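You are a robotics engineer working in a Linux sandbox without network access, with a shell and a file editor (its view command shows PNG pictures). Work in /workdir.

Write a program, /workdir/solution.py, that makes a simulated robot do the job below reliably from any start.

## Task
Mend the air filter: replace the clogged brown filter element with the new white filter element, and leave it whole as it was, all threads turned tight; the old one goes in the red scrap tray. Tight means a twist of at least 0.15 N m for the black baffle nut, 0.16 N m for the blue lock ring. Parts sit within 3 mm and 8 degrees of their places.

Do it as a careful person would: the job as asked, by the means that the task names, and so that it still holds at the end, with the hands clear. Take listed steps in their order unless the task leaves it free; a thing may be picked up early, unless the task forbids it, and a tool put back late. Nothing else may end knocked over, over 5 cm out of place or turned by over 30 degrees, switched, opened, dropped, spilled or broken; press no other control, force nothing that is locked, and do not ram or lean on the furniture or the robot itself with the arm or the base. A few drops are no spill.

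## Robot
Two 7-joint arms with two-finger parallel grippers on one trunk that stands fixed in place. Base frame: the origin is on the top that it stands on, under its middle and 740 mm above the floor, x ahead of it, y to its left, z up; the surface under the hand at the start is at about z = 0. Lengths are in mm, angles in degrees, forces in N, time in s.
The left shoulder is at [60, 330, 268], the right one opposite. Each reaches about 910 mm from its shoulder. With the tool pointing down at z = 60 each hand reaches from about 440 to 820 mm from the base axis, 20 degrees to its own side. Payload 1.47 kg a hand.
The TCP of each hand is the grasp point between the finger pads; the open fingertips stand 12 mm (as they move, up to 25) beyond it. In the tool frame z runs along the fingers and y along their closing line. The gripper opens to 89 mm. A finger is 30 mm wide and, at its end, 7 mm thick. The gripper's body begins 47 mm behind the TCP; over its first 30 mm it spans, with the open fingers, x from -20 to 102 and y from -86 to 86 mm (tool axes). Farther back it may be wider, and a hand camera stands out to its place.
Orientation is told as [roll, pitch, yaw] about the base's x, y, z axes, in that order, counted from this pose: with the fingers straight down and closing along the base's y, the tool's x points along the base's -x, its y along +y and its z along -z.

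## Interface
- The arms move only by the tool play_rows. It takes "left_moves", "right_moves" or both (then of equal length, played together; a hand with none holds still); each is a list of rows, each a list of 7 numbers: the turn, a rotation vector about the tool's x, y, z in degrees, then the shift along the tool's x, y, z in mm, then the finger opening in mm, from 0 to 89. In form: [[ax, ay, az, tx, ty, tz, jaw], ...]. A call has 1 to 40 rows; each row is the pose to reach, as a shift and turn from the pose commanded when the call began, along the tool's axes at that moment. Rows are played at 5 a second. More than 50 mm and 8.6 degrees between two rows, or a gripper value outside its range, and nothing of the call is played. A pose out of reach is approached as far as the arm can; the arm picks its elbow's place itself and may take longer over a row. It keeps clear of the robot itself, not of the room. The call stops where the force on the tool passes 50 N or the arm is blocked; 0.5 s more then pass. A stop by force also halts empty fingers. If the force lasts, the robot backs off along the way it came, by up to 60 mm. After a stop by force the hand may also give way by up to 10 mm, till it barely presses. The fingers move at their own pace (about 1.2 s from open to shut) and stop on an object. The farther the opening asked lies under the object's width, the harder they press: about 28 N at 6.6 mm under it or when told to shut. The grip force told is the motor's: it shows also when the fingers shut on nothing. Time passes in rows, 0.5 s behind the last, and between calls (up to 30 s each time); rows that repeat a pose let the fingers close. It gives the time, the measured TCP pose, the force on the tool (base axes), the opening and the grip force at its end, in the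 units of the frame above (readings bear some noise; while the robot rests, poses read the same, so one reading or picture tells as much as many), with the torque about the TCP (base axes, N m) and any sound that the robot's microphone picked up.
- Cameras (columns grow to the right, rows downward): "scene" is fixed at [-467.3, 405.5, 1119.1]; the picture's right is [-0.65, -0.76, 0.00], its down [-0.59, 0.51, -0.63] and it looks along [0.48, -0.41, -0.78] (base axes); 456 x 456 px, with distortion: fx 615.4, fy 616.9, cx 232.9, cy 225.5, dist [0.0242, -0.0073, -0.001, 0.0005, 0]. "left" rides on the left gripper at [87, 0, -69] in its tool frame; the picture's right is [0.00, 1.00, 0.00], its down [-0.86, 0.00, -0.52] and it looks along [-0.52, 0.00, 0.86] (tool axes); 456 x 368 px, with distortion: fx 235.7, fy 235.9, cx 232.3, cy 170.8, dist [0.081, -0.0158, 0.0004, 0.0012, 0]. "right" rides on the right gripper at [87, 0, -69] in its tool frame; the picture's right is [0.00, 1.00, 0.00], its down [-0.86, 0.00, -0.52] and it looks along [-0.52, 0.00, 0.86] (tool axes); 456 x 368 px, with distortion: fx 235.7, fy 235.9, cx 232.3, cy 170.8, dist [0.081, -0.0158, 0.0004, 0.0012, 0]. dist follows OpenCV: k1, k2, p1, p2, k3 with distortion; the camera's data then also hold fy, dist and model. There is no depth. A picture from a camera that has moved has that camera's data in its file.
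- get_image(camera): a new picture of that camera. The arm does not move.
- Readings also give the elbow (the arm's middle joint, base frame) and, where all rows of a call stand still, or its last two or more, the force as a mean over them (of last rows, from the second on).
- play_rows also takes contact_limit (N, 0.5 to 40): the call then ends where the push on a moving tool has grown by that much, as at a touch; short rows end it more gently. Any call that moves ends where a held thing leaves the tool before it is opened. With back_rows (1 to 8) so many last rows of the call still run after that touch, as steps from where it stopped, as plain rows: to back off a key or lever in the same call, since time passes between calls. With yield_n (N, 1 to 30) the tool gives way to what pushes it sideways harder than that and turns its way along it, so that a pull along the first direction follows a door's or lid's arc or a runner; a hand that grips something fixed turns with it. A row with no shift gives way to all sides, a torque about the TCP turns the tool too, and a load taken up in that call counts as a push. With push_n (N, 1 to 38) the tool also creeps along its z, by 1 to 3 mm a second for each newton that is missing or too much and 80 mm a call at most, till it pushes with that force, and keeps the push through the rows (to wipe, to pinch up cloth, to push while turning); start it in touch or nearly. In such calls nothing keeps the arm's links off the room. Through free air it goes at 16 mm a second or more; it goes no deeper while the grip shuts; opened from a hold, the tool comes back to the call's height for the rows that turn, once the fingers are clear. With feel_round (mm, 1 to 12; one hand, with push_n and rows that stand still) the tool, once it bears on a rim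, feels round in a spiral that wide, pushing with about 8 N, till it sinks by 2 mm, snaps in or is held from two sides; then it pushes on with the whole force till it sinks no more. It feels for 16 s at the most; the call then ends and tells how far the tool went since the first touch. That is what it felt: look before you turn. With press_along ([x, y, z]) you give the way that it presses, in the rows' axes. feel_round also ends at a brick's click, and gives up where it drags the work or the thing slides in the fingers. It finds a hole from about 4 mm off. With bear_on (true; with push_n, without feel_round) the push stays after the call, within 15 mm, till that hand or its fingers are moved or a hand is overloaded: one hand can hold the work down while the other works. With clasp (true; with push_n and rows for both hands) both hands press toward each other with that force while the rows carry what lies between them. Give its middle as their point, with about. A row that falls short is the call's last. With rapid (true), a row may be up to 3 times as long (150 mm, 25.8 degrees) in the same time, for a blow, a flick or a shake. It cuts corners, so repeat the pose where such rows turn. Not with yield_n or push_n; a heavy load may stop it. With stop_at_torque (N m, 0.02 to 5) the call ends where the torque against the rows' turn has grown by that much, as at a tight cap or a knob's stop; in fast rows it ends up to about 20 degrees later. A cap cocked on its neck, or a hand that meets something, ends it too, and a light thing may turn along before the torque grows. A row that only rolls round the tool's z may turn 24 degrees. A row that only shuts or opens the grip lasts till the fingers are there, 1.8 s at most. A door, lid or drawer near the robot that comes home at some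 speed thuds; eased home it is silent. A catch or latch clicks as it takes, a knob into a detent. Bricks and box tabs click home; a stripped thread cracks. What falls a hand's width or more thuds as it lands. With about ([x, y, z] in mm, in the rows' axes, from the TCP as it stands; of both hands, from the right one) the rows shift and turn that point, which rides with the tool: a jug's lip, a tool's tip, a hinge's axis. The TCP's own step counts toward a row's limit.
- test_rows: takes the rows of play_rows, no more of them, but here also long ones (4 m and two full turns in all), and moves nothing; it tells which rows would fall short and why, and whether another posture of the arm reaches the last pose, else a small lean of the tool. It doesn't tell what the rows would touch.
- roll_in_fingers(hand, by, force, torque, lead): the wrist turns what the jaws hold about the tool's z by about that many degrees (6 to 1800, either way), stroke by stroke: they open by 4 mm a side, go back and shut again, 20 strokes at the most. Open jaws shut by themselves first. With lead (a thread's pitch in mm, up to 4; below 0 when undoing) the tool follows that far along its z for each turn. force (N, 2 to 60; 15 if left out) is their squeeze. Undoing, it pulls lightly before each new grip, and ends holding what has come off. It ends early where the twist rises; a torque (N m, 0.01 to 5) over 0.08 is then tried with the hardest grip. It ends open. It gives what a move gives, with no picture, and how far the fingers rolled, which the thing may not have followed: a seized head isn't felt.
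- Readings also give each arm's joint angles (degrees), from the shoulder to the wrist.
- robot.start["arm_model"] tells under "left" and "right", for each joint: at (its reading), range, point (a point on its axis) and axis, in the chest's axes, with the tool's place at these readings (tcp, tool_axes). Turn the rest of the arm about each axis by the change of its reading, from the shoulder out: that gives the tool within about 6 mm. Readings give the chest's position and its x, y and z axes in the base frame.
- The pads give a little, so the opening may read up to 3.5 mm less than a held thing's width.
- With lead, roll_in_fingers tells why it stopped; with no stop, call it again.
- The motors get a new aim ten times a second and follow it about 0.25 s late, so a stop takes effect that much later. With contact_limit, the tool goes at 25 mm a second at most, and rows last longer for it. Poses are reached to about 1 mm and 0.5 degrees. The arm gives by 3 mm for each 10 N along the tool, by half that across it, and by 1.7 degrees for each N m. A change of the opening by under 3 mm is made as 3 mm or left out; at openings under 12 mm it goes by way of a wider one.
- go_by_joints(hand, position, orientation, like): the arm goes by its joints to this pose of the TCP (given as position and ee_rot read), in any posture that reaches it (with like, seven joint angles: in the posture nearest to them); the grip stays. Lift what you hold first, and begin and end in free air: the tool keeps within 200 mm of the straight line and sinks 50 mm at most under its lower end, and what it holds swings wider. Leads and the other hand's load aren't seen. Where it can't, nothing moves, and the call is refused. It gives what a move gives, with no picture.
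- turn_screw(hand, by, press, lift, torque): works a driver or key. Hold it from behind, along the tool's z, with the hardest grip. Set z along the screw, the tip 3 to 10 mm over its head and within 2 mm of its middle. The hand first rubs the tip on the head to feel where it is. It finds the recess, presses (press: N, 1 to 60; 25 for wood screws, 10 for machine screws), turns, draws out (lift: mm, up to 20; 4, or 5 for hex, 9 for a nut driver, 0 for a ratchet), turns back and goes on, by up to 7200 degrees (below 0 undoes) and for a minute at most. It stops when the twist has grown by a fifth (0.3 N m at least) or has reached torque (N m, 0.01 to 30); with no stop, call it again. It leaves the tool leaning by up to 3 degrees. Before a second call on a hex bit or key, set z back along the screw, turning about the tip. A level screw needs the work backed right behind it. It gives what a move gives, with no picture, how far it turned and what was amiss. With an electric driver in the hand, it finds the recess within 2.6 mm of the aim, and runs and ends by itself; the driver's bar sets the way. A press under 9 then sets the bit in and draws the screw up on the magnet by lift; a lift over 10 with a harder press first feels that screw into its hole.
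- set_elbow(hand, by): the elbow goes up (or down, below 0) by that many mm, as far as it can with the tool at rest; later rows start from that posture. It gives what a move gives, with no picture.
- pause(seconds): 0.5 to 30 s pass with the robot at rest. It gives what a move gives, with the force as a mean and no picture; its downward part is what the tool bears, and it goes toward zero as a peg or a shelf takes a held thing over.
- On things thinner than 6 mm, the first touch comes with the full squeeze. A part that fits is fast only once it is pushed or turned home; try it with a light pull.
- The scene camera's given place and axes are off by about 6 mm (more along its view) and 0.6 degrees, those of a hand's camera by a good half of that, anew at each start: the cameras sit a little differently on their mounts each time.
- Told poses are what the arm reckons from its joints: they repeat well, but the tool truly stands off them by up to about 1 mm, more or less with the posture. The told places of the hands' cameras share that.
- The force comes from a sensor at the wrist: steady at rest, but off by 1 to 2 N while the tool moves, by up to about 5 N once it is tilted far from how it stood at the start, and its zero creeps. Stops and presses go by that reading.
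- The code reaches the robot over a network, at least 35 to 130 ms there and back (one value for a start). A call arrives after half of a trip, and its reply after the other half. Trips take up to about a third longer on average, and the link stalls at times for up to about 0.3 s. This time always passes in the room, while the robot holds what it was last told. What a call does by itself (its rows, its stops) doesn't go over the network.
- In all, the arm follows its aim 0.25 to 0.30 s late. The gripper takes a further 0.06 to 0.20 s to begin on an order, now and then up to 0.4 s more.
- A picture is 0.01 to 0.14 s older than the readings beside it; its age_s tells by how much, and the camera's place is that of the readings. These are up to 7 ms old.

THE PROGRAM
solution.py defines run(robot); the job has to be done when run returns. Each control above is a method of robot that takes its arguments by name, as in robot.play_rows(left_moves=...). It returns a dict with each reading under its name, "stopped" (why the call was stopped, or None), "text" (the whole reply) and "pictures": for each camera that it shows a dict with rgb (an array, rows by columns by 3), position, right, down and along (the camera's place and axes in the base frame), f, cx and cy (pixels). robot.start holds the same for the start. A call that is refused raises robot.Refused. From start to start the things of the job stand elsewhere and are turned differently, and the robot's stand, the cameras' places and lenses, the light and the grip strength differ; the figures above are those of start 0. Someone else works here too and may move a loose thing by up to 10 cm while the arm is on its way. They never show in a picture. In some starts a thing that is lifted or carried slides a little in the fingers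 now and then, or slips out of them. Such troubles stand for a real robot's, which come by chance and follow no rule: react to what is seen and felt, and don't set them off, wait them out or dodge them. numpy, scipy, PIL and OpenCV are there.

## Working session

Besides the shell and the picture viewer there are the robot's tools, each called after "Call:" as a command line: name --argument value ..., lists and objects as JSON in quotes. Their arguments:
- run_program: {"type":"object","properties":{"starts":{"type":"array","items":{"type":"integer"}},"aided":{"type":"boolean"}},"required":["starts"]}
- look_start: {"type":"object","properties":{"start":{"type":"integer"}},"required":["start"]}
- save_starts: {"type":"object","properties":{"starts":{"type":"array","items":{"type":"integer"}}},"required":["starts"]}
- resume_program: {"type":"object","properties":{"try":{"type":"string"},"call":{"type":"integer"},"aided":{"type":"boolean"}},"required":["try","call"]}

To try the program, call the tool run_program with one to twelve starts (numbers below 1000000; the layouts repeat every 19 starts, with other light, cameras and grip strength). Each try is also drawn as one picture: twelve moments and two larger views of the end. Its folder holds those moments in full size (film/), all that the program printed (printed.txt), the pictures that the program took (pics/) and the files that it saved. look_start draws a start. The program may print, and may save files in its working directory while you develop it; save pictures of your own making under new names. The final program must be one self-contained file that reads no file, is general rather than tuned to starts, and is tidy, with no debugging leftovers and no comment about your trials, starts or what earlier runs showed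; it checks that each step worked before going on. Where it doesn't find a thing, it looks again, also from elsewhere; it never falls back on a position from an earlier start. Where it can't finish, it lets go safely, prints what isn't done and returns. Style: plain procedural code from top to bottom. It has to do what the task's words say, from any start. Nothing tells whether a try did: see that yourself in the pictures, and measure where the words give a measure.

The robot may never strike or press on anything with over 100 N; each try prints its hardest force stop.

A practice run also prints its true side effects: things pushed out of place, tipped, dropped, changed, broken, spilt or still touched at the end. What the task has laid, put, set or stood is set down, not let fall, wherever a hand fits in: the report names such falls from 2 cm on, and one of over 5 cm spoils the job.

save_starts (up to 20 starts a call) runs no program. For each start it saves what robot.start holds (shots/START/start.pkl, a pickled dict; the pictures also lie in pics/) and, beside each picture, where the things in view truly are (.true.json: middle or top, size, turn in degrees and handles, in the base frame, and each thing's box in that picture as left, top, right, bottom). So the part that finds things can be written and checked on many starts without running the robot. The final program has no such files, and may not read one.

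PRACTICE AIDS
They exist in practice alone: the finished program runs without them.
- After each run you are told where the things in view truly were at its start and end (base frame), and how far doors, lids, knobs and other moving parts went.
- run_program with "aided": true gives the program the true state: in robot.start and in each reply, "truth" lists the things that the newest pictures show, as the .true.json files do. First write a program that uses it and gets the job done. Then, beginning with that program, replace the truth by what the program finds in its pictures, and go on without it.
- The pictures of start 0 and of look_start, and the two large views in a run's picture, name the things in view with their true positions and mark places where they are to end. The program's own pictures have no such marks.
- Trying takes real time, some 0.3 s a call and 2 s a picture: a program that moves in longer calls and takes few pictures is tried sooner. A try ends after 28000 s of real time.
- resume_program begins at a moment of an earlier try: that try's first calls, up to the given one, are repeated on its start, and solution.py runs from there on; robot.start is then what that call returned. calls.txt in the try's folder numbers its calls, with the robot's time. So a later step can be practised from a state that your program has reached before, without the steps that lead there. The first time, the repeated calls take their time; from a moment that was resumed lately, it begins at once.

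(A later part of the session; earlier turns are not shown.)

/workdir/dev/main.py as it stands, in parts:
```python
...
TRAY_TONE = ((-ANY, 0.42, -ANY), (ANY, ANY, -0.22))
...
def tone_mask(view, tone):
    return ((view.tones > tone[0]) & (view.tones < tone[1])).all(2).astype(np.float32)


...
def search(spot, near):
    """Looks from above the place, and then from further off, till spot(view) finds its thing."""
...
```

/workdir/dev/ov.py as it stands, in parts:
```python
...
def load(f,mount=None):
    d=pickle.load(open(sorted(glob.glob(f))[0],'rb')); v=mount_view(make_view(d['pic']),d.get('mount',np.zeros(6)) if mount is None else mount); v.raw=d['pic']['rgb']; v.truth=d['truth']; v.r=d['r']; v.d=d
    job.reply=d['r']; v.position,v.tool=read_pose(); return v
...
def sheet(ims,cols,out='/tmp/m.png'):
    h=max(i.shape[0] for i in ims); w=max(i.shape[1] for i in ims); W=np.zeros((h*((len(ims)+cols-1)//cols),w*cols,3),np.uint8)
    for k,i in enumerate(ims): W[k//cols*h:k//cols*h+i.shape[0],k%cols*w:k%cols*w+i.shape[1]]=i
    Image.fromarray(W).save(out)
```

View /workdir/runs/026_start2/film.png

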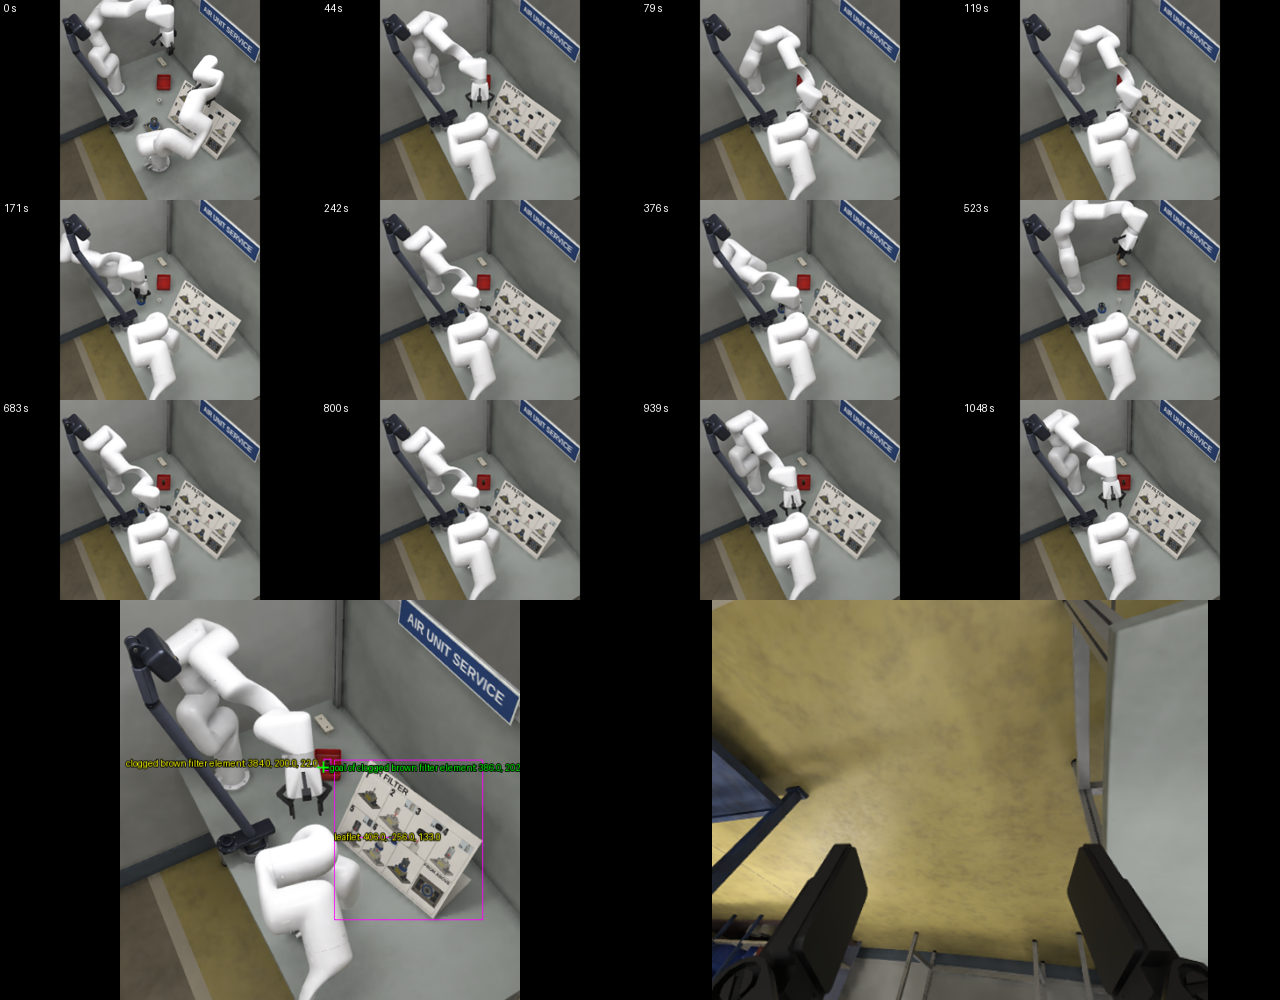

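Call:
run_program --starts '[0,1,3,4,5,6,7,8,9,10,11,12]' --aided true

```text
start 0: the program ran to its end; ended at 822 s after 470 calls; force stops 0; side effects: pressed on wallx- with the arm or base; picture: runs/027_start0/film.png
truly, at the start (base frame, mm): new white filter element middle [247.0, -98.0, 18.0], turned -4.0 degrees; clear filter bowl middle [140.0, -120.0, 95.0], turned -90.0 degrees; grey bowl guard middle [140.0, -120.0, 90.0], turned -90.0 degrees; black baffle nut middle [140.0, -120.0, 95.0], turned -90.0 degrees; blue lock ring middle [140.0, -120.0, 61.0], turned -90.0 degrees; scrap top [144.0, 73.0, 4.0], turned -132.0 degrees; leaflet middle [420.0, -219.0, 133.0], turned -89.0 degrees; red scrap tray middle [144.0, 73.0, 18.0], turned -132.0 degrees
truly, at the end (base frame, mm): new white filter element middle [139.0, -121.0, 70.0], turned -19.0 degrees; clear filter bowl middle [245.0, 184.0, 43.0], turned -90.0 degrees; grey bowl guard middle [305.0, 95.0, 29.0], turned -90.0 degrees; black baffle nut middle [140.0, -120.0, 95.0], turned 45.0 degrees; blue lock ring middle [305.0, 95.0, 8.0], turned -8.0 degrees; clogged brown filter element middle [148.0, 69.0, 22.0], turned 116.0 degrees; scrap top [144.0, 73.0, 4.0], turned -132.0 degrees; red scrap tray middle [144.0, 73.0, 18.0], turned -132.0 degrees; leaflet middle [420.0, -219.0, 133.0], turned -89.0 degrees
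Trying again: the arm was stopped (stopped in row 10 (left hand): the arm was blocked (forearm on something outside); the commanded pose is now the measured one).
Trying again: the arm was stopped (stopped in row 3 (left hand): the arm was blocked (forearm on something outside); the commanded pose is now the measured one).
Not done: the arm was stopped (stopped in row 2 (left hand): the arm was blocked (forearm on something outside); the commanded pose is now the measured one).

start 1: the program ran to its end; ended at 527 s after 303 calls; force stops 0; side effects: af worn is still touched; picture: runs/027_start1/film.png
truly, at the start (base frame, mm): new white filter element middle [121.0, -110.0, 18.0], turned -116.0 degrees; clear filter bowl middle [190.0, -170.0, 95.0], turned -90.0 degrees; grey bowl guard middle [190.0, -170.0, 90.0], turned -90.0 degrees; black baffle nut middle [190.0, -170.0, 95.0], turned -90.0 degrees; blue lock ring middle [190.0, -170.0, 61.0], turned -90.0 degrees; scrap top [305.0, 233.0, 4.0], turned -92.0 degrees; leaflet middle [429.0, -246.0, 133.0], turned -75.0 degrees
truly, at the end (base frame, mm): new white filter element middle [121.0, -110.0, 18.0], turned -116.0 degrees; clear filter bowl middle [290.0, 50.0, 43.0], turned -90.0 degrees; grey bowl guard middle [215.0, -10.0, 29.0], turned -90.0 degrees; black baffle nut middle [155.0, 95.0, 7.0], turned 49.0 degrees; blue lock ring middle [214.0, -10.0, 8.0], turned -9.0 degrees; clogged brown filter element middle [316.0, 234.0, 224.0], turned 45.0 degrees; scrap top [305.0, 233.0, 4.0], turned -92.0 degrees; red scrap tray middle [305.0, 233.0, 18.0], turned -92.0 degrees; foam crash pad middle [530.0, 350.0, 10.0], turned -89.0 degrees
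Trying again: the arm was stopped (stopped in row 4 (left hand): the arm was blocked (forearm on something outside); the commanded pose is now the measured one).
Trying again: the arm was stopped (stopped in row 2 (left hand): the arm was blocked (forearm on something outside); the commanded pose is now the measured one).
Not done: the arm was stopped (stopped in row 2 (left hand): the arm was blocked (forearm on something outside); the commanded pose is now the measured one).

start 3: the program ran to its end; ended at 201 s after 136 calls; force stops 0; side effects: af bowl is still touched; picture: runs/027_start3/film.png
truly, at the start (base frame, mm): new white filter element middle [117.0, -51.0, 18.0], turned -118.0 degrees; clear filter bowl middle [190.0, -170.0, 95.0], turned -90.0 degrees; grey bowl guard middle [190.0, -170.0, 90.0], turned -90.0 degrees; black baffle nut middle [190.0, -170.0, 95.0], turned -90.0 degrees; blue lock ring middle [190.0, -170.0, 61.0], turned -90.0 degrees; clogged brown filter element middle [190.0, -170.0, 70.0], turned -90.0 degrees; scrap top [279.0, 116.0, 4.0], turned 158.0 degrees; leaflet middle [474.0, -180.0, 133.0], turned -89.0 degrees; red scrap tray middle [279.0, 116.0, 18.0], turned 158.0 degrees
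truly, at the end (base frame, mm): new white filter element middle [117.0, -51.0, 18.0], turned -118.0 degrees; clear filter bowl middle [140.0, 73.0, 160.0], turned -90.0 degrees; grey bowl guard middle [275.0, -40.0, 29.0], turned -90.0 degrees; black baffle nut middle [190.0, -170.0, 95.0], turned -90.0 degrees; blue lock ring middle [275.0, -41.0, 8.0], turned 70.0 degrees; clogged brown filter element middle [190.0, -170.0, 70.0], turned -90.0 degrees; red scrap tray middle [279.0, 116.0, 18.0], turned 158.0 degrees; leaflet middle [474.0, -180.0, 133.0], turned -89.0 degrees
Trying again: the arm was stopped (stopped in row 8 (left hand): the arm was blocked (upper arm on something outside); the commanded pose is now the measured one).
Trying again: the arm was stopped (stopped in row 1 (left hand): the arm was blocked (upper arm on something outside); the commanded pose is now the measured one).
Not done: the arm was stopped (stopped in row 1 (left hand): the arm was blocked (upper arm on something outside); the commanded pose is now the measured one).

start 4: the program ran to its end; ended at 974 s after 544 calls; force stops 0; side effects: none; picture: runs/027_start4/film.png
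truly, at the start (base frame, mm): new white filter element middle [228.0, -177.0, 18.0], turned -44.0 degrees; clear filter bowl middle [140.0, -120.0, 95.0], turned -90.0 degrees; grey bowl guard middle [140.0, -120.0, 90.0], turned -90.0 degrees; black baffle nut middle [140.0, -120.0, 95.0], turned -90.0 degrees; blue lock ring middle [140.0, -120.0, 61.0], turned -90.0 degrees; scrap top [419.0, 114.0, 4.0], turned -69.0 degrees; leaflet middle [411.0, -233.0, 133.0], turned -103.0 degrees; red scrap tray middle [419.0, 114.0, 18.0], turned -69.0 degrees
truly, at the end (base frame, mm): clear filter bowl middle [140.0, -120.0, 95.0], turned -89.0 degrees; grey bowl guard middle [140.0, -121.0, 90.0], turned -91.0 degrees; black baffle nut middle [140.0, -120.0, 95.0], turned 33.0 degrees; blue lock ring middle [140.0, -120.0, 61.0], turned -9.0 degrees; clogged brown filter element middle [415.0, 109.0, 22.0], turned 45.0 degrees; scrap top [419.0, 114.0, 4.0], turned -69.0 degrees; leaflet middle [411.0, -233.0, 133.0], turned -103.0 degrees; red scrap tray middle [419.0, 114.0, 18.0], turned -69.0 degrees
Done.

start 5: the program ran to its end; ended at 1012 s after 603 calls; force stops 0; side effects: af bowl is still touched; picture: runs/027_start5/film.png
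truly, at the start (base frame, mm): new white filter element middle [102.0, -40.0, 18.0], turned -137.0 degrees; clear filter bowl middle [140.0, -170.0, 95.0], turned -90.0 degrees; grey bowl guard middle [140.0, -170.0, 90.0], turned -90.0 degrees; black baffle nut middle [140.0, -170.0, 95.0], turned -90.0 degrees; blue lock ring middle [140.0, -170.0, 61.0], turned -90.0 degrees; clogged brown filter element middle [140.0, -170.0, 70.0], turned -90.0 degrees; scrap top [288.0, -123.0, 4.0], turned 88.0 degrees; leaflet middle [479.0, -188.0, 133.0], turned -95.0 degrees; red scrap tray middle [288.0, -123.0, 18.0], turned 88.0 degrees
truly, at the end (base frame, mm): new white filter element middle [139.0, -170.0, 70.0], turned -63.0 degrees; clear filter bowl middle [138.0, -171.0, 112.0], turned -90.0 degrees; grey bowl guard middle [215.0, 20.0, 29.0], turned -90.0 degrees; black baffle nut middle [140.0, -170.0, 95.0], turned 43.0 degrees; blue lock ring middle [214.0, 19.0, 8.0], turned -10.0 degrees; clogged brown filter element middle [288.0, -122.0, 22.0], turned 81.0 degrees; scrap top [288.0, -123.0, 4.0], turned 88.0 degrees; red scrap tray middle [288.0, -123.0, 18.0], turned 88.0 degrees; leaflet middle [479.0, -188.0, 133.0], turned -95.0 degrees
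Trying again: the filter bowl does not go into its seat.
Trying again: the filter bowl does not go into its seat.
Not done: the filter bowl does not go into its seat.

start 6: the program ran to its end; ended at 1013 s after 552 calls; force stops 0; side effects: none; picture: runs/027_start6/film.png
truly, at the start (base frame, mm): new white filter element middle [180.0, 49.0, 18.0], turned 54.0 degrees; clear filter bowl middle [190.0, -70.0, 95.0], turned -90.0 degrees; grey bowl guard middle [190.0, -70.0, 90.0], turned -90.0 degrees; black baffle nut middle [190.0, -70.0, 95.0], turned -90.0 degrees; blue lock ring middle [190.0, -70.0, 61.0], turned -90.0 degrees; scrap top [339.0, 263.0, 4.0], turned -94.0 degrees; leaflet middle [453.0, -180.0, 133.0], turned -77.0 degrees; red scrap tray middle [339.0, 263.0, 18.0], turned -94.0 degrees
truly, at the end (base frame, mm): clear filter bowl middle [191.0, -70.0, 95.0], turned -90.0 degrees; grey bowl guard middle [191.0, -70.0, 90.0], turned -89.0 degrees; black baffle nut middle [190.0, -70.0, 95.0], turned 41.0 degrees; blue lock ring middle [190.0, -70.0, 61.0], turned -8.0 degrees; clogged brown filter element middle [342.0, 261.0, 22.0], turned 44.0 degrees; scrap top [339.0, 263.0, 4.0], turned -94.0 degrees; leaflet middle [453.0, -180.0, 133.0], turned -77.0 degrees; red scrap tray middle [339.0, 263.0, 18.0], turned -94.0 degrees
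Done.

start 7: the program ran to its end; ended at 130 s after 86 calls; force stops 1, the hardest at 50 N; side effects: af ring is still touched; picture: runs/027_start7/film.png
truly, at the start (base frame, mm): new white filter element middle [174.0, -289.0, 18.0], turned -33.0 degrees; clear filter bowl middle [140.0, -170.0, 95.0], turned -90.0 degrees; grey bowl guard middle [140.0, -170.0, 90.0], turned -90.0 degrees; black baffle nut middle [140.0, -170.0, 95.0], turned -90.0 degrees; blue lock ring middle [140.0, -170.0, 61.0], turned -90.0 degrees; scrap top [212.0, 109.0, 4.0], turned -132.0 degrees; leaflet middle [396.0, -236.0, 133.0], turned -90.0 degrees; red scrap tray middle [212.0, 109.0, 18.0], turned -132.0 degrees
truly, at the end (base frame, mm): new white filter element middle [174.0, -289.0, 18.0], turned -33.0 degrees; clear filter bowl middle [140.0, -170.0, 95.0], turned -92.0 degrees; grey bowl guard middle [139.0, -170.0, 90.0], turned -96.0 degrees; black baffle nut middle [140.0, -170.0, 95.0], turned -90.0 degrees; blue lock ring middle [140.0, -170.0, 65.0], turned -6.0 degrees; scrap top [212.0, 109.0, 4.0], turned -132.0 degrees; leaflet middle [396.0, -236.0, 133.0], turned -90.0 degrees; red scrap tray middle [212.0, 109.0, 18.0], turned -132.0 degrees
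Not done: the arm was stopped (stopped in row 2 (left hand): the force on the tool passed its limit at 50 N (the readings are from after the stop); the commanded pose is now the measured one).

start 8: the program ran to its end; ended at 487 s after 284 calls; force stops 0; side effects: af worn is still touched; picture: runs/027_start8/film.png
truly, at the start (base frame, mm): new white filter element middle [137.0, -54.0, 18.0], turned -65.0 degrees; clear filter bowl middle [140.0, -220.0, 95.0], turned -90.0 degrees; grey bowl guard middle [140.0, -220.0, 90.0], turned -90.0 degrees; black baffle nut middle [140.0, -220.0, 95.0], turned -90.0 degrees; blue lock ring middle [140.0, -220.0, 61.0], turned -90.0 degrees; scrap top [244.0, 218.0, 4.0], turned -134.0 degrees; leaflet middle [392.0, -267.0, 133.0], turned -79.0 degrees
truly, at the end (base frame, mm): new white filter element middle [137.0, -54.0, 18.0], turned -65.0 degrees; clear filter bowl middle [140.0, 79.0, 43.0], turned -90.0 degrees; grey bowl guard middle [260.0, 20.0, 29.0], turned -90.0 degrees; black baffle nut middle [366.0, 35.0, 7.0], turned 47.0 degrees; blue lock ring middle [260.0, 20.0, 8.0], turned -10.0 degrees; clogged brown filter element middle [201.0, 94.0, 223.0], turned -90.0 degrees; scrap top [244.0, 218.0, 4.0], turned -134.0 degrees; red scrap tray middle [244.0, 218.0, 18.0], turned -134.0 degrees; leaflet middle [392.0, -267.0, 133.0], turned -79.0 degrees
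Trying again: the arm was stopped (stopped in row 10 (left hand): the arm was blocked (forearm on something outside); the commanded pose is now the measured one).
Trying again: the arm was stopped (stopped in row 2 (left hand): the arm was blocked (forearm on something outside); the commanded pose is now the measured one).
Not done: the arm was stopped (stopped in row 3 (left hand): the arm was blocked (forearm on something outside); the commanded pose is now the measured one).

start 9: the program ran to its end; ended at 489 s after 288 calls; force stops 0; side effects: af worn is still touched; picture: runs/027_start9/film.png
truly, at the start (base frame, mm): new white filter element middle [235.0, 55.0, 18.0], turned -58.0 degrees; clear filter bowl middle [190.0, -220.0, 95.0], turned -90.0 degrees; grey bowl guard middle [190.0, -220.0, 90.0], turned -90.0 degrees; black baffle nut middle [190.0, -220.0, 95.0], turned -90.0 degrees; blue lock ring middle [190.0, -220.0, 61.0], turned -90.0 degrees; scrap top [264.0, 210.0, 4.0], turned -75.0 degrees; leaflet middle [450.0, -302.0, 133.0], turned -94.0 degrees; foam crash pad middle [530.0, 300.0, 10.0], turned -89.0 degrees
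truly, at the end (base frame, mm): new white filter element middle [235.0, 55.0, 18.0], turned -58.0 degrees; clear filter bowl middle [290.0, -100.0, 43.0], turned -89.0 degrees; grey bowl guard middle [186.0, -70.0, 29.0], turned -91.0 degrees; black baffle nut middle [350.0, -10.0, 7.0], turned 49.0 degrees; blue lock ring middle [185.0, -69.0, 8.0], turned -5.0 degrees; clogged brown filter element middle [260.0, 109.0, 354.0], turned -177.0 degrees; scrap top [264.0, 210.0, 4.0], turned -75.0 degrees; red scrap tray middle [264.0, 210.0, 18.0], turned -75.0 degrees
Trying again: the arm was stopped (stopped in row 14 (left hand): the arm was blocked (forearm on something outside); the commanded pose is now the measured one).
Trying again: the arm was stopped (stopped in row 3 (left hand): the arm was blocked (forearm on something outside); the commanded pose is now the measured one).
Not done: the arm was stopped (stopped in row 3 (left hand): the arm was blocked (forearm on something outside); the commanded pose is now the measured one).

start 10: the program ran to its end; ended at 1005 s after 584 calls; force stops 0; side effects: none; picture: runs/027_start10/film.png
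truly, at the start (base frame, mm): new white filter element middle [288.0, -147.0, 18.0], turned 170.0 degrees; clear filter bowl middle [190.0, -170.0, 95.0], turned -90.0 degrees; grey bowl guard middle [190.0, -170.0, 90.0], turned -90.0 degrees; black baffle nut middle [190.0, -170.0, 95.0], turned -90.0 degrees; blue lock ring middle [190.0, -170.0, 61.0], turned -90.0 degrees; scrap top [349.0, 218.0, 4.0], turned -97.0 degrees; leaflet middle [460.0, -203.0, 133.0], turned -98.0 degrees
truly, at the end (base frame, mm): clear filter bowl middle [190.0, -170.0, 95.0], turned -89.0 degrees; grey bowl guard middle [189.0, -170.0, 90.0], turned -88.0 degrees; black baffle nut middle [190.0, -170.0, 95.0], turned 43.0 degrees; blue lock ring middle [190.0, -170.0, 61.0], turned 69.0 degrees; clogged brown filter element middle [350.0, 218.0, 22.0], turned 44.0 degrees; scrap top [349.0, 218.0, 4.0], turned -97.0 degrees; leaflet middle [460.0, -203.0, 133.0], turned -98.0 degrees
Done.

start 11: the program ran to its end; ended at 994 s after 576 calls; force stops 0; side effects: none; picture: runs/027_start11/film.png
truly, at the start (base frame, mm): new white filter element middle [374.0, 116.0, 18.0], turned 0.0 degrees; clear filter bowl middle [190.0, -170.0, 95.0], turned -90.0 degrees; grey bowl guard middle [190.0, -170.0, 90.0], turned -90.0 degrees; black baffle nut middle [190.0, -170.0, 95.0], turned -90.0 degrees; blue lock ring middle [190.0, -170.0, 61.0], turned -90.0 degrees; clogged brown filter element middle [190.0, -170.0, 70.0], turned -90.0 degrees; scrap top [156.0, 73.0, 4.0], turned 47.0 degrees; leaflet middle [499.0, -178.0, 133.0], turned -97.0 degrees; red scrap tray middle [156.0, 73.0, 18.0], turned 47.0 degrees
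truly, at the end (base frame, mm): clear filter bowl middle [190.0, -171.0, 95.0], turned -19.0 degrees; grey bowl guard middle [190.0, -171.0, 90.0], turned -89.0 degrees; black baffle nut middle [190.0, -170.0, 95.0], turned 40.0 degrees; blue lock ring middle [190.0, -170.0, 61.0], turned -10.0 degrees; clogged brown filter element middle [159.0, 71.0, 22.0], turned 135.0 degrees; scrap top [156.0, 73.0, 4.0], turned 47.0 degrees; red scrap tray middle [156.0, 73.0, 18.0], turned 47.0 degrees; leaflet middle [499.0, -178.0, 133.0], turned -97.0 degrees
Done.

start 12: the program ran to its end; ended at 671 s after 407 calls; force stops 0; side effects: none; picture: runs/027_start12/film.png
truly, at the start (base frame, mm): new white filter element middle [177.0, -54.0, 18.0], turned -115.0 degrees; clear filter bowl middle [190.0, -170.0, 95.0], turned -90.0 degrees; grey bowl guard middle [190.0, -170.0, 90.0], turned -90.0 degrees; black baffle nut middle [190.0, -170.0, 95.0], turned -90.0 degrees; blue lock ring middle [190.0, -170.0, 61.0], turned -90.0 degrees; scrap top [427.0, 127.0, 4.0], turned -132.0 degrees; leaflet middle [496.0, -306.0, 133.0], turned -73.0 degrees; red scrap tray middle [427.0, 127.0, 18.0], turned -132.0 degrees
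truly, at the end (base frame, mm): new white filter element middle [272.0, -118.0, 12.0], turned -112.0 degrees; clear filter bowl middle [245.0, 50.0, 43.0], turned -89.0 degrees; grey bowl guard middle [305.0, -40.0, 29.0], turned -90.0 degrees; black baffle nut middle [140.0, 65.0, 7.0], turned 143.0 degrees; blue lock ring middle [304.0, -40.0, 8.0], turned 70.0 degrees; clogged brown filter element middle [423.0, 121.0, 22.0], turned 45.0 degrees; scrap top [427.0, 127.0, 4.0], turned -132.0 degrees; red scrap tray middle [427.0, 127.0, 18.0], turned -132.0 degrees
Trying again: the new element slipped out of the fingers.
Trying again: there is no way to [ 330. -260.  400.    0.   25.].
Not done: the arm was stopped (stopped in row 3 (left hand): the arm was blocked (upper arm on something outside); the commanded pose is now the measured one).
```

```bash
cd /workdir/dev; python3 - <<'E'
from ov import *
ims=[]
for f in sorted(glob.glob('/workdir/runs/026_start2/*search.pkl')):
    v=load(f); m=tone_mask(v,TRAY_TONE); a=v.raw.copy(); a[m>0]=(255,0,255); a[v.bare>0]=a[v.bare>0]*[.6,1,.6]; ims.append(a)
sheet(ims,4)
E
```

```text
(no output)
```

View /tmp/m.png

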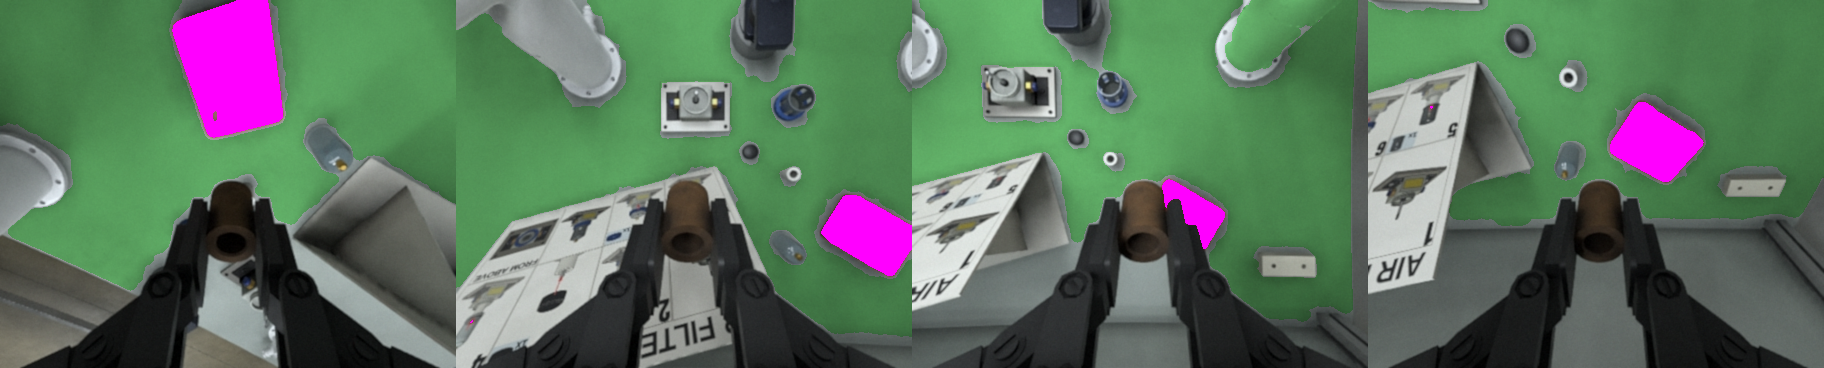

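```bash
cd /workdir; python3 - <<'E'
import pickle,glob
for s in (0,3,1,12):
    print('start',s)
    for f in sorted(glob.glob(f'runs/027_start{s}/*.pkl')):
        r=pickle.load(open(f,'rb'))['r']; print('  ',f.split('/')[-1][:-4],r['left_position'],r['left_ee_rot'][1:],'elbow',r['left_elbow'],r['left_joint angles']) if s in (0,3) or f.split('/')[-1]>'020' else None
E
for s in 0 1 3 8 9 12; do grep -m1 -B3 blocked runs/027_start$s/log.txt | sed 's/^ *//' | cut -c1-130; done
```

```text
start 0
   001_survey [299.7, -129.3, 380.1] [29.8, -0.1] elbow [177.9, 196.0, 505.8] [46.8, 26.8, 5.8, 58.2, 22.5, 112.5, -122.0]
   002_survey [329.8, 130.3, 379.9] [29.8, -0.1] elbow [85.0, 320.0, 565.2] [29.9, -5.0, -3.7, 97.5, 13.7, 114.1, -151.1]
   003_survey [300.3, 110.0, 329.9] [0.1, 0.0] elbow [-22.0, 386.9, 547.9] [37.1, -29.8, 4.1, 127.8, 2.0, 82.1, -139.6]
   004_calibrate [142.4, -119.7, 200.3] [0.1, -98.1] elbow [-132.0, 206.0, 458.8] [-19.8, -51.2, 79.7, 118.3, 51.0, 80.0, 123.8]
   005_calibrate [142.4, -120.3, 171.8] [0.0, -135.0] elbow [-113.0, 213.0, 480.0] [-19.5, -44.5, 85.4, 121.3, 47.5, 71.3, 89.8]
   006_calibrate [142.2, -119.9, 200.0] [-0.2, -180.0] elbow [-76.8, 236.8, 515.9] [-15.7, -33.4, 84.1, 120.1, 36.1, 68.5, 52.2]
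   007_calibrate [182.2, -80.1, 230.0] [0.1, 100.1] elbow [-13.8, 290.0, 554.1] [5.3, -18.4, 62.6, 124.7, 18.0, 65.1, -21.0]
   008_calibrate [181.8, -119.8, 184.9] [30.2, 60.3] elbow [39.0, 303.0, 563.9] [26.7, -9.0, 39.9, 138.0, 49.3, 40.4, -88.9]
   009_calibrate [182.7, -120.1, 229.9] [29.9, 0.2] elbow [133.0, 255.0, 547.1] [28.2, 11.4, 36.7, 107.3, 20.5, 77.8, -121.6]
   010_see_grip [139.9, -119.6, 112.6] [0.1, -135.1] elbow [-113.1, 200.0, 472.0] [-23.0, -45.0, 94.5, 125.2, 52.1, 63.1, 88.0]
   011_see_grip [304.8, 95.3, 65.8] [0.1, -135.1] elbow [-2.9, 238.1, 544.0] [-28.3, -22.2, 76.7, 153.2, 36.5, 38.0, 62.1]
   012_set_aside [305.6, 95.3, 100.6] [0.1, -135.1] elbow [-36.0, 242.2, 536.1] [-20.9, -28.5, 66.7, 151.4, 36.7, 47.0, 61.1]
   013_see_grip [140.1, -119.7, 115.2] [0.1, -135.0] elbow [-110.3, 202.8, 477.2] [-22.4, -43.7, 94.4, 125.5, 50.9, 62.0, 88.9]
   014_see_grip [244.8, 185.7, 76.0] [-0.1, -134.9] elbow [-112.0, 295.0, 508.1] [1.3, -42.5, 47.2, 172.1, 41.9, 48.0, 54.1]
   015_set_aside [245.2, 184.9, 128.2] [-0.1, -134.9] elbow [-141.0, 315.0, 486.9] [4.6, -50.5, 36.7, 168.0, 31.9, 60.7, 57.9]
   016_see_grip [140.4, -119.5, 121.3] [0.1, -134.9] elbow [-63.8, 218.9, 515.0] [-23.7, -31.0, 98.8, 126.6, 38.2, 54.7, 97.2]
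   017_see_grip [410.5, 94.7, 40.4] [-0.2, -134.9] elbow [186.0, 325.0, 538.1] [-15.8, 17.0, 47.7, 138.2, -23.4, 32.2, 95.9]
   018_set_aside [409.5, 95.5, 56.2] [-0.2, -134.9] elbow [170.0, 322.0, 544.0] [-17.5, 13.9, 50.2, 138.1, -18.6, 34.7, 92.5]
   019_see_grip [139.4, -119.9, 95.8] [0.2, -135.1] elbow [-68.1, 205.0, 506.1] [-27.7, -33.3, 103.8, 127.1, 42.1, 52.6, 94.8]
   020_search [138.8, 29.7, 249.8] [0.0, -104.9] elbow [-157.9, 332.9, 470.0] [11.0, -53.7, 47.3, 140.0, 36.6, 84.3, 114.4]
   021_search [299.7, -130.1, 380.7] [30.0, 0.2] elbow [182.0, 195.1, 503.9] [45.5, 27.5, 8.2, 57.2, 21.6, 112.9, -121.0]
   022_see_grip [147.8, 69.8, 61.2] [0.3, 89.8] elbow [-12.9, 352.1, 555.9] [41.1, -21.8, 35.9, 167.1, 23.8, 32.9, -35.5]
   023_put_in_tray [147.6, 69.3, 82.1] [0.3, 89.8] elbow [-28.9, 372.0, 549.0] [42.3, -27.0, 33.9, 166.1, 23.9, 39.0, -35.9]
   024_hover_over [246.6, -97.5, 77.8] [0.3, -119.9] elbow [184.9, 258.1, 528.0] [12.6, 22.0, 54.9, 127.1, -26.9, 43.3, 145.9]
   025_search [227.2, -129.3, 250.0] [0.3, -119.9] elbow [117.0, 276.9, 555.0] [3.2, 8.4, 70.3, 109.5, -8.6, 68.1, 136.7]
   026_hover_over [245.9, -97.9, 78.2] [-0.2, -120.0] elbow [190.9, 262.0, 526.0] [10.0, 23.2, 57.7, 127.3, -28.8, 43.4, 147.2]
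   027_see_grip [246.4, -96.7, 44.1] [-0.2, -119.9] elbow [208.0, 248.7, 513.1] [14.8, 27.3, 51.6, 127.8, -34.2, 39.5, 150.8]
   028_see_grip [139.6, -119.6, 155.3] [0.2, -135.0] elbow [122.1, 273.0, 552.9] [5.5, 11.0, 76.6, 126.2, -13.9, 52.1, 135.5]
   029_insert [139.4, -119.5, 129.8] [0.2, -135.0] elbow [139.0, 262.1, 546.9] [12.4, 14.6, 69.5, 127.4, -18.2, 49.2, 138.5]
   030_hover_over [409.7, 95.0, 57.3] [-0.3, -135.1] elbow [239.0, 431.0, 483.1] [-43.8, 40.7, 78.4, 134.5, -54.6, 51.3, 117.4]
   031_see_grip [410.2, 94.2, 28.0] [0.2, -135.1] elbow [255.0, 424.1, 472.0] [-39.0, 42.7, 72.0, 134.1, -59.6, 48.7, 120.5]
   032_see_grip [141.2, -121.0, 138.7] [0.2, -134.9] elbow [17.9, 245.2, 550.1] [-32.7, -12.4, 110.7, 126.9, 15.0, 49.6, 113.7]
   033_insert [140.2, -120.3, 151.0] [-0.3, -134.9] elbow [26.9, 254.0, 553.9] [-29.0, -9.9, 107.1, 126.7, 12.4, 50.7, 115.6]
   034_tighten [140.2, -120.4, 153.3] [-0.1, -100.0] elbow [36.1, 256.9, 556.0] [-32.1, -8.0, 110.7, 126.4, 9.7, 51.1, 152.6]
start 3
   001_survey [300.1, -130.0, 379.7] [30.1, 0.1] elbow [185.1, 199.0, 504.0] [42.7, 27.6, 12.7, 57.6, 19.9, 112.3, -120.2]
   002_survey [330.1, 129.9, 380.2] [30.1, 0.0] elbow [84.9, 317.0, 564.0] [23.5, -4.7, 2.3, 97.1, 14.0, 114.5, -151.4]
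   003_survey [299.9, 110.2, 330.0] [0.1, 0.0] elbow [-33.0, 376.0, 547.1] [30.7, -30.3, 8.9, 127.9, 4.5, 82.2, -142.2]
   004_calibrate [189.6, -166.0, 199.5] [0.2, -98.1] elbow [-79.0, 164.1, 471.9] [-36.1, -45.5, 92.1, 106.6, 46.7, 77.0, 125.2]
   005_calibrate [189.6, -166.4, 171.6] [0.1, -135.1] elbow [-61.8, 168.9, 487.1] [-37.9, -40.1, 99.2, 109.5, 42.8, 69.4, 90.9]
   006_calibrate [189.2, -166.7, 200.3] [0.0, -179.9] elbow [-32.0, 191.0, 515.0] [-38.8, -30.5, 102.7, 108.2, 32.3, 68.0, 52.7]
   007_calibrate [229.3, -126.8, 230.3] [0.1, 100.0] elbow [42.9, 247.8, 554.1] [-41.4, -10.1, 107.3, 112.5, 10.9, 64.8, -18.5]
   008_calibrate [229.0, -165.9, 185.3] [30.1, 59.9] elbow [191.1, 312.0, 534.9] [-15.3, 23.3, 82.8, 128.3, 3.4, 31.3, -59.5]
   009_calibrate [229.6, -166.5, 229.8] [30.0, 0.3] elbow [268.2, 251.0, 465.0] [7.7, 44.9, 73.8, 90.8, -13.6, 81.5, -98.6]
   010_see_grip [190.0, -169.7, 112.4] [-0.1, -135.1] elbow [-18.1, 166.2, 504.0] [-49.9, -31.6, 119.0, 113.8, 34.3, 54.8, 96.7]
   011_see_grip [274.2, -40.1, 65.2] [0.0, -135.0] elbow [175.0, 287.9, 540.1] [-2.3, 17.7, 61.4, 136.3, -25.7, 37.9, 123.8]
   012_set_aside [275.4, -40.4, 100.5] [0.0, -134.9] elbow [138.1, 293.1, 552.8] [-9.3, 10.3, 69.3, 135.5, -14.6, 41.7, 115.8]
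   013_see_grip [190.3, -169.8, 115.2] [-0.1, -135.1] elbow [199.1, 223.8, 509.2] [22.4, 29.6, 58.7, 113.9, -31.3, 54.0, 142.0]
start 1
   020_search [279.5, 211.0, 250.6] [-0.1, -134.9] elbow [-126.9, 340.9, 500.1] [7.8, -48.7, 15.7, 150.6, 12.0, 77.3, 60.7]
   021_search [300.0, -129.8, 379.4] [29.9, 0.1] elbow [171.9, 189.0, 504.9] [52.3, 27.0, -3.1, 57.7, 26.0, 113.6, -123.8]
   022_search [329.7, 129.8, 380.3] [29.9, 0.1] elbow [86.0, 322.1, 564.0] [38.0, -5.0, -11.3, 97.4, 13.4, 114.0, -150.3]
   023_search [343.5, 233.3, 250.2] [0.0, 0.1] elbow [-36.0, 426.1, 533.0] [38.8, -36.8, -16.6, 144.4, -10.1, 71.5, -151.4]
   024_search [341.9, 234.0, 249.6] [0.1, 0.0] elbow [-41.0, 418.0, 534.1] [35.7, -36.5, -13.8, 144.6, -8.7, 71.4, -152.7]
start 12
   020_search [392.4, 98.1, 251.0] [0.2, -135.2] elbow [12.1, 281.1, 558.1] [-13.9, -18.7, 44.0, 126.4, 13.7, 67.9, 68.1]
   021_search [299.6, -130.3, 380.6] [30.1, -0.2] elbow [201.0, 211.0, 500.9] [31.9, 29.3, 30.7, 58.3, 12.5, 110.6, -116.0]
   022_see_grip [422.2, 121.3, 61.9] [0.0, 0.3] elbow [143.0, 296.0, 552.1] [12.3, 7.6, 17.4, 139.4, -4.2, 33.4, -146.7]
   023_put_in_tray [421.9, 120.8, 80.5] [-0.1, 0.3] elbow [128.9, 299.2, 556.1] [11.9, 4.7, 18.0, 138.9, -2.5, 36.5, -147.8]
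   024_hover_over [173.9, -60.4, 78.6] [0.1, 59.8] elbow [95.1, 269.8, 558.1] [24.6, 4.4, 48.9, 141.4, -5.8, 35.6, -42.1]
   025_search [191.5, -27.5, 250.0] [0.0, 60.3] elbow [-26.1, 335.8, 552.9] [26.1, -23.7, 38.5, 131.3, 15.5, 68.2, -63.4]
   026_hover_over [177.3, -54.9, 77.7] [-0.2, 135.2] elbow [30.0, 252.0, 554.1] [-31.4, -10.3, 105.3, 141.5, 16.5, 37.2, 16.0]
   027_see_grip [177.4, -55.6, 43.9] [-0.1, 134.7] elbow [9.0, 220.1, 540.0] [-42.9, -17.6, 118.4, 141.5, 28.9, 33.4, 6.6]
   028_search [147.8, -63.1, 249.9] [0.0, 150.0] elbow [-57.0, 308.1, 541.0] [11.3, -27.6, 57.1, 126.4, 24.2, 71.1, 26.8]
   029_search [299.8, -129.7, 380.4] [29.9, 0.1] elbow [201.0, 211.0, 502.0] [31.9, 29.2, 30.8, 58.5, 12.3, 110.4, -115.7]
   030_search [329.8, 129.8, 379.8] [29.9, 0.1] elbow [80.9, 311.1, 564.2] [6.1, -5.2, 18.7, 97.3, 15.0, 114.6, -152.6]
   031_search [300.2, 109.9, 329.7] [0.0, -0.1] elbow [-64.0, 327.9, 538.1] [9.3, -33.7, 24.4, 127.6, 13.3, 83.8, -151.6]
   032_search [217.3, -81.3, 250.1] [0.2, -0.1] elbow [22.9, 292.8, 560.8] [10.1, -11.7, 55.2, 120.2, 10.6, 66.9, -119.6]
   033_hover_over [272.8, -118.2, 77.6] [0.1, -135.1] elbow [203.1, 245.0, 514.9] [16.5, 26.6, 50.6, 120.4, -29.1, 45.9, 130.0]
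   034_search [246.6, -144.9, 249.8] [-0.1, -134.9] elbow [146.9, 266.1, 546.1] [10.2, 14.8, 64.4, 104.5, -14.1, 69.7, 123.9]
   035_search [300.1, -129.7, 380.3] [30.0, 0.2] elbow [287.0, 226.0, 430.1] [12.5, 57.9, 98.3, 57.1, -32.8, 116.0, -88.8]
   036_hover_over [227.5, -225.1, 77.9] [-0.2, 119.7] elbow [252.0, 181.1, 438.9] [27.2, 49.2, 59.0, 97.2, -47.1, 62.2, 41.0]
   037_search [209.2, -192.3, 249.6] [0.1, 120.0] elbow [208.0, 234.9, 508.0] [16.1, 32.4, 74.3, 95.1, -32.0, 77.2, 35.5]
   038_search [299.8, -129.5, 379.8] [30.0, 0.1] elbow [287.9, 226.1, 428.9] [12.5, 58.2, 98.6, 57.1, -33.1, 116.1, -88.8]
   039_search [329.5, 130.1, 380.2] [30.1, 0.0] elbow [296.9, 453.9, 399.2] [-37.2, 69.1, 123.2, 95.3, -28.1, 123.4, -90.3]
< grip_pose filter bowl [244.46 184.06  63.   225.     0.  ] 
> travel [244.46 184.06 153.   225.     0.  ]
#464 play 10 t 818.9 [221.0, 100.2, 156.7] [0.8, -0.1, -127.4] F [0.0, -0.3, -0.2] T [0.02, 0.0, -0.02] w 40.3 0.0 the left forear
! travel the arm was stopped (stopped in row 10 (left hand): the arm was blocked (forearm on something outside); the commanded pos
< spot_tray clogged element [306.45 233.82   4.  ]  TRAY [[305.0, 233.0, 18.0], 0, [0.0, 35.0]]
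< search clogged element [306.45 233.82   4.  ] 
> travel [306.51 233.82 107.5    0.     0.  ]
#289 play 4 t 517.3 [307.3, 232.1, 380.5] [0.2, 0.1, 0.2] F [-0.2, -0.8, -0.1] T [0.12, -0.05, 0.0] w 25.0 22.3 the left forearm l
> travel [139.85  79.85 163.2  225.     0.  ]
#128 play 1 t 195.5 [189.8, -170.1, 183.6] [0.0, -0.1, -135.0] F [0.0, 0.2, -0.4] T [-0.04, 0.0, 0.0] w 38.1 27.5 
#130 play 8 t 198.1 [141.6, 70.8, 182.1] [0.1, -0.1, -135.2] F [0.1, 0.8, -0.2] T [-0.11, -0.02, 0.0] w 38.1 27.3 the left upper a
! travel the arm was stopped (stopped in row 8 (left hand): the arm was blocked (upper arm on something outside); the commanded po
> travel [222.12 189.93 250.   225.     0.  ]
#274 play 6 t 478.4 [140.1, -219.3, 249.5] [0.0, 0.0, -135.0] F [0.1, -0.1, 0.1] T [0.01, 0.0, -0.01] w 24.8 24.3 
#276 play 12 t 481.7 [194.9, 59.4, 248.9] [-0.2, -0.3, -135.3] F [-0.1, -0.1, 0.0] T [0.02, -0.03, 0.0] w 24.8 23.6 the left forea
! travel the arm was stopped (stopped in row 10 (left hand): the arm was blocked (forearm on something outside); the commanded pos
> travel [ 300. -130.  380.    0.   30.]
#280 play 7 t 481.1 [236.8, 183.0, 379.2] [-0.2, -0.1, -135.3] F [0.1, 0.4, 0.0] T [-0.06, 0.0, 0.0] w 24.8 19.1 
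#282 play 31 t 485.2 [261.3, 63.4, 380.6] [-0.1, 11.7, 139.4] F [-0.5, 0.7, -0.4] T [-0.1, -0.09, -0.01] w 24.8 16.7 the left fore
! travel the arm was stopped (stopped in row 14 (left hand): the arm was blocked (forearm on something outside); the commanded pos
> travel [300. 110. 330.   0.   0.]
#406 play 4 t 669.3 [300.2, 110.4, 380.1] [0.0, 0.0, 0.1] F [0.2, -0.1, -0.6] T [0.01, 0.05, 0.0] w 44.9 0.1 
#407 play 3 t 670.6 [297.6, 108.0, 343.1] [1.0, -0.5, -0.3] F [0.1, -0.2, -0.6] T [0.01, 0.02, -0.01] w 44.9 0.1 the left upper ar
! travel the arm was stopped (stopped in row 3 (left hand): the arm was blocked (upper arm on something outside); the commanded po
```

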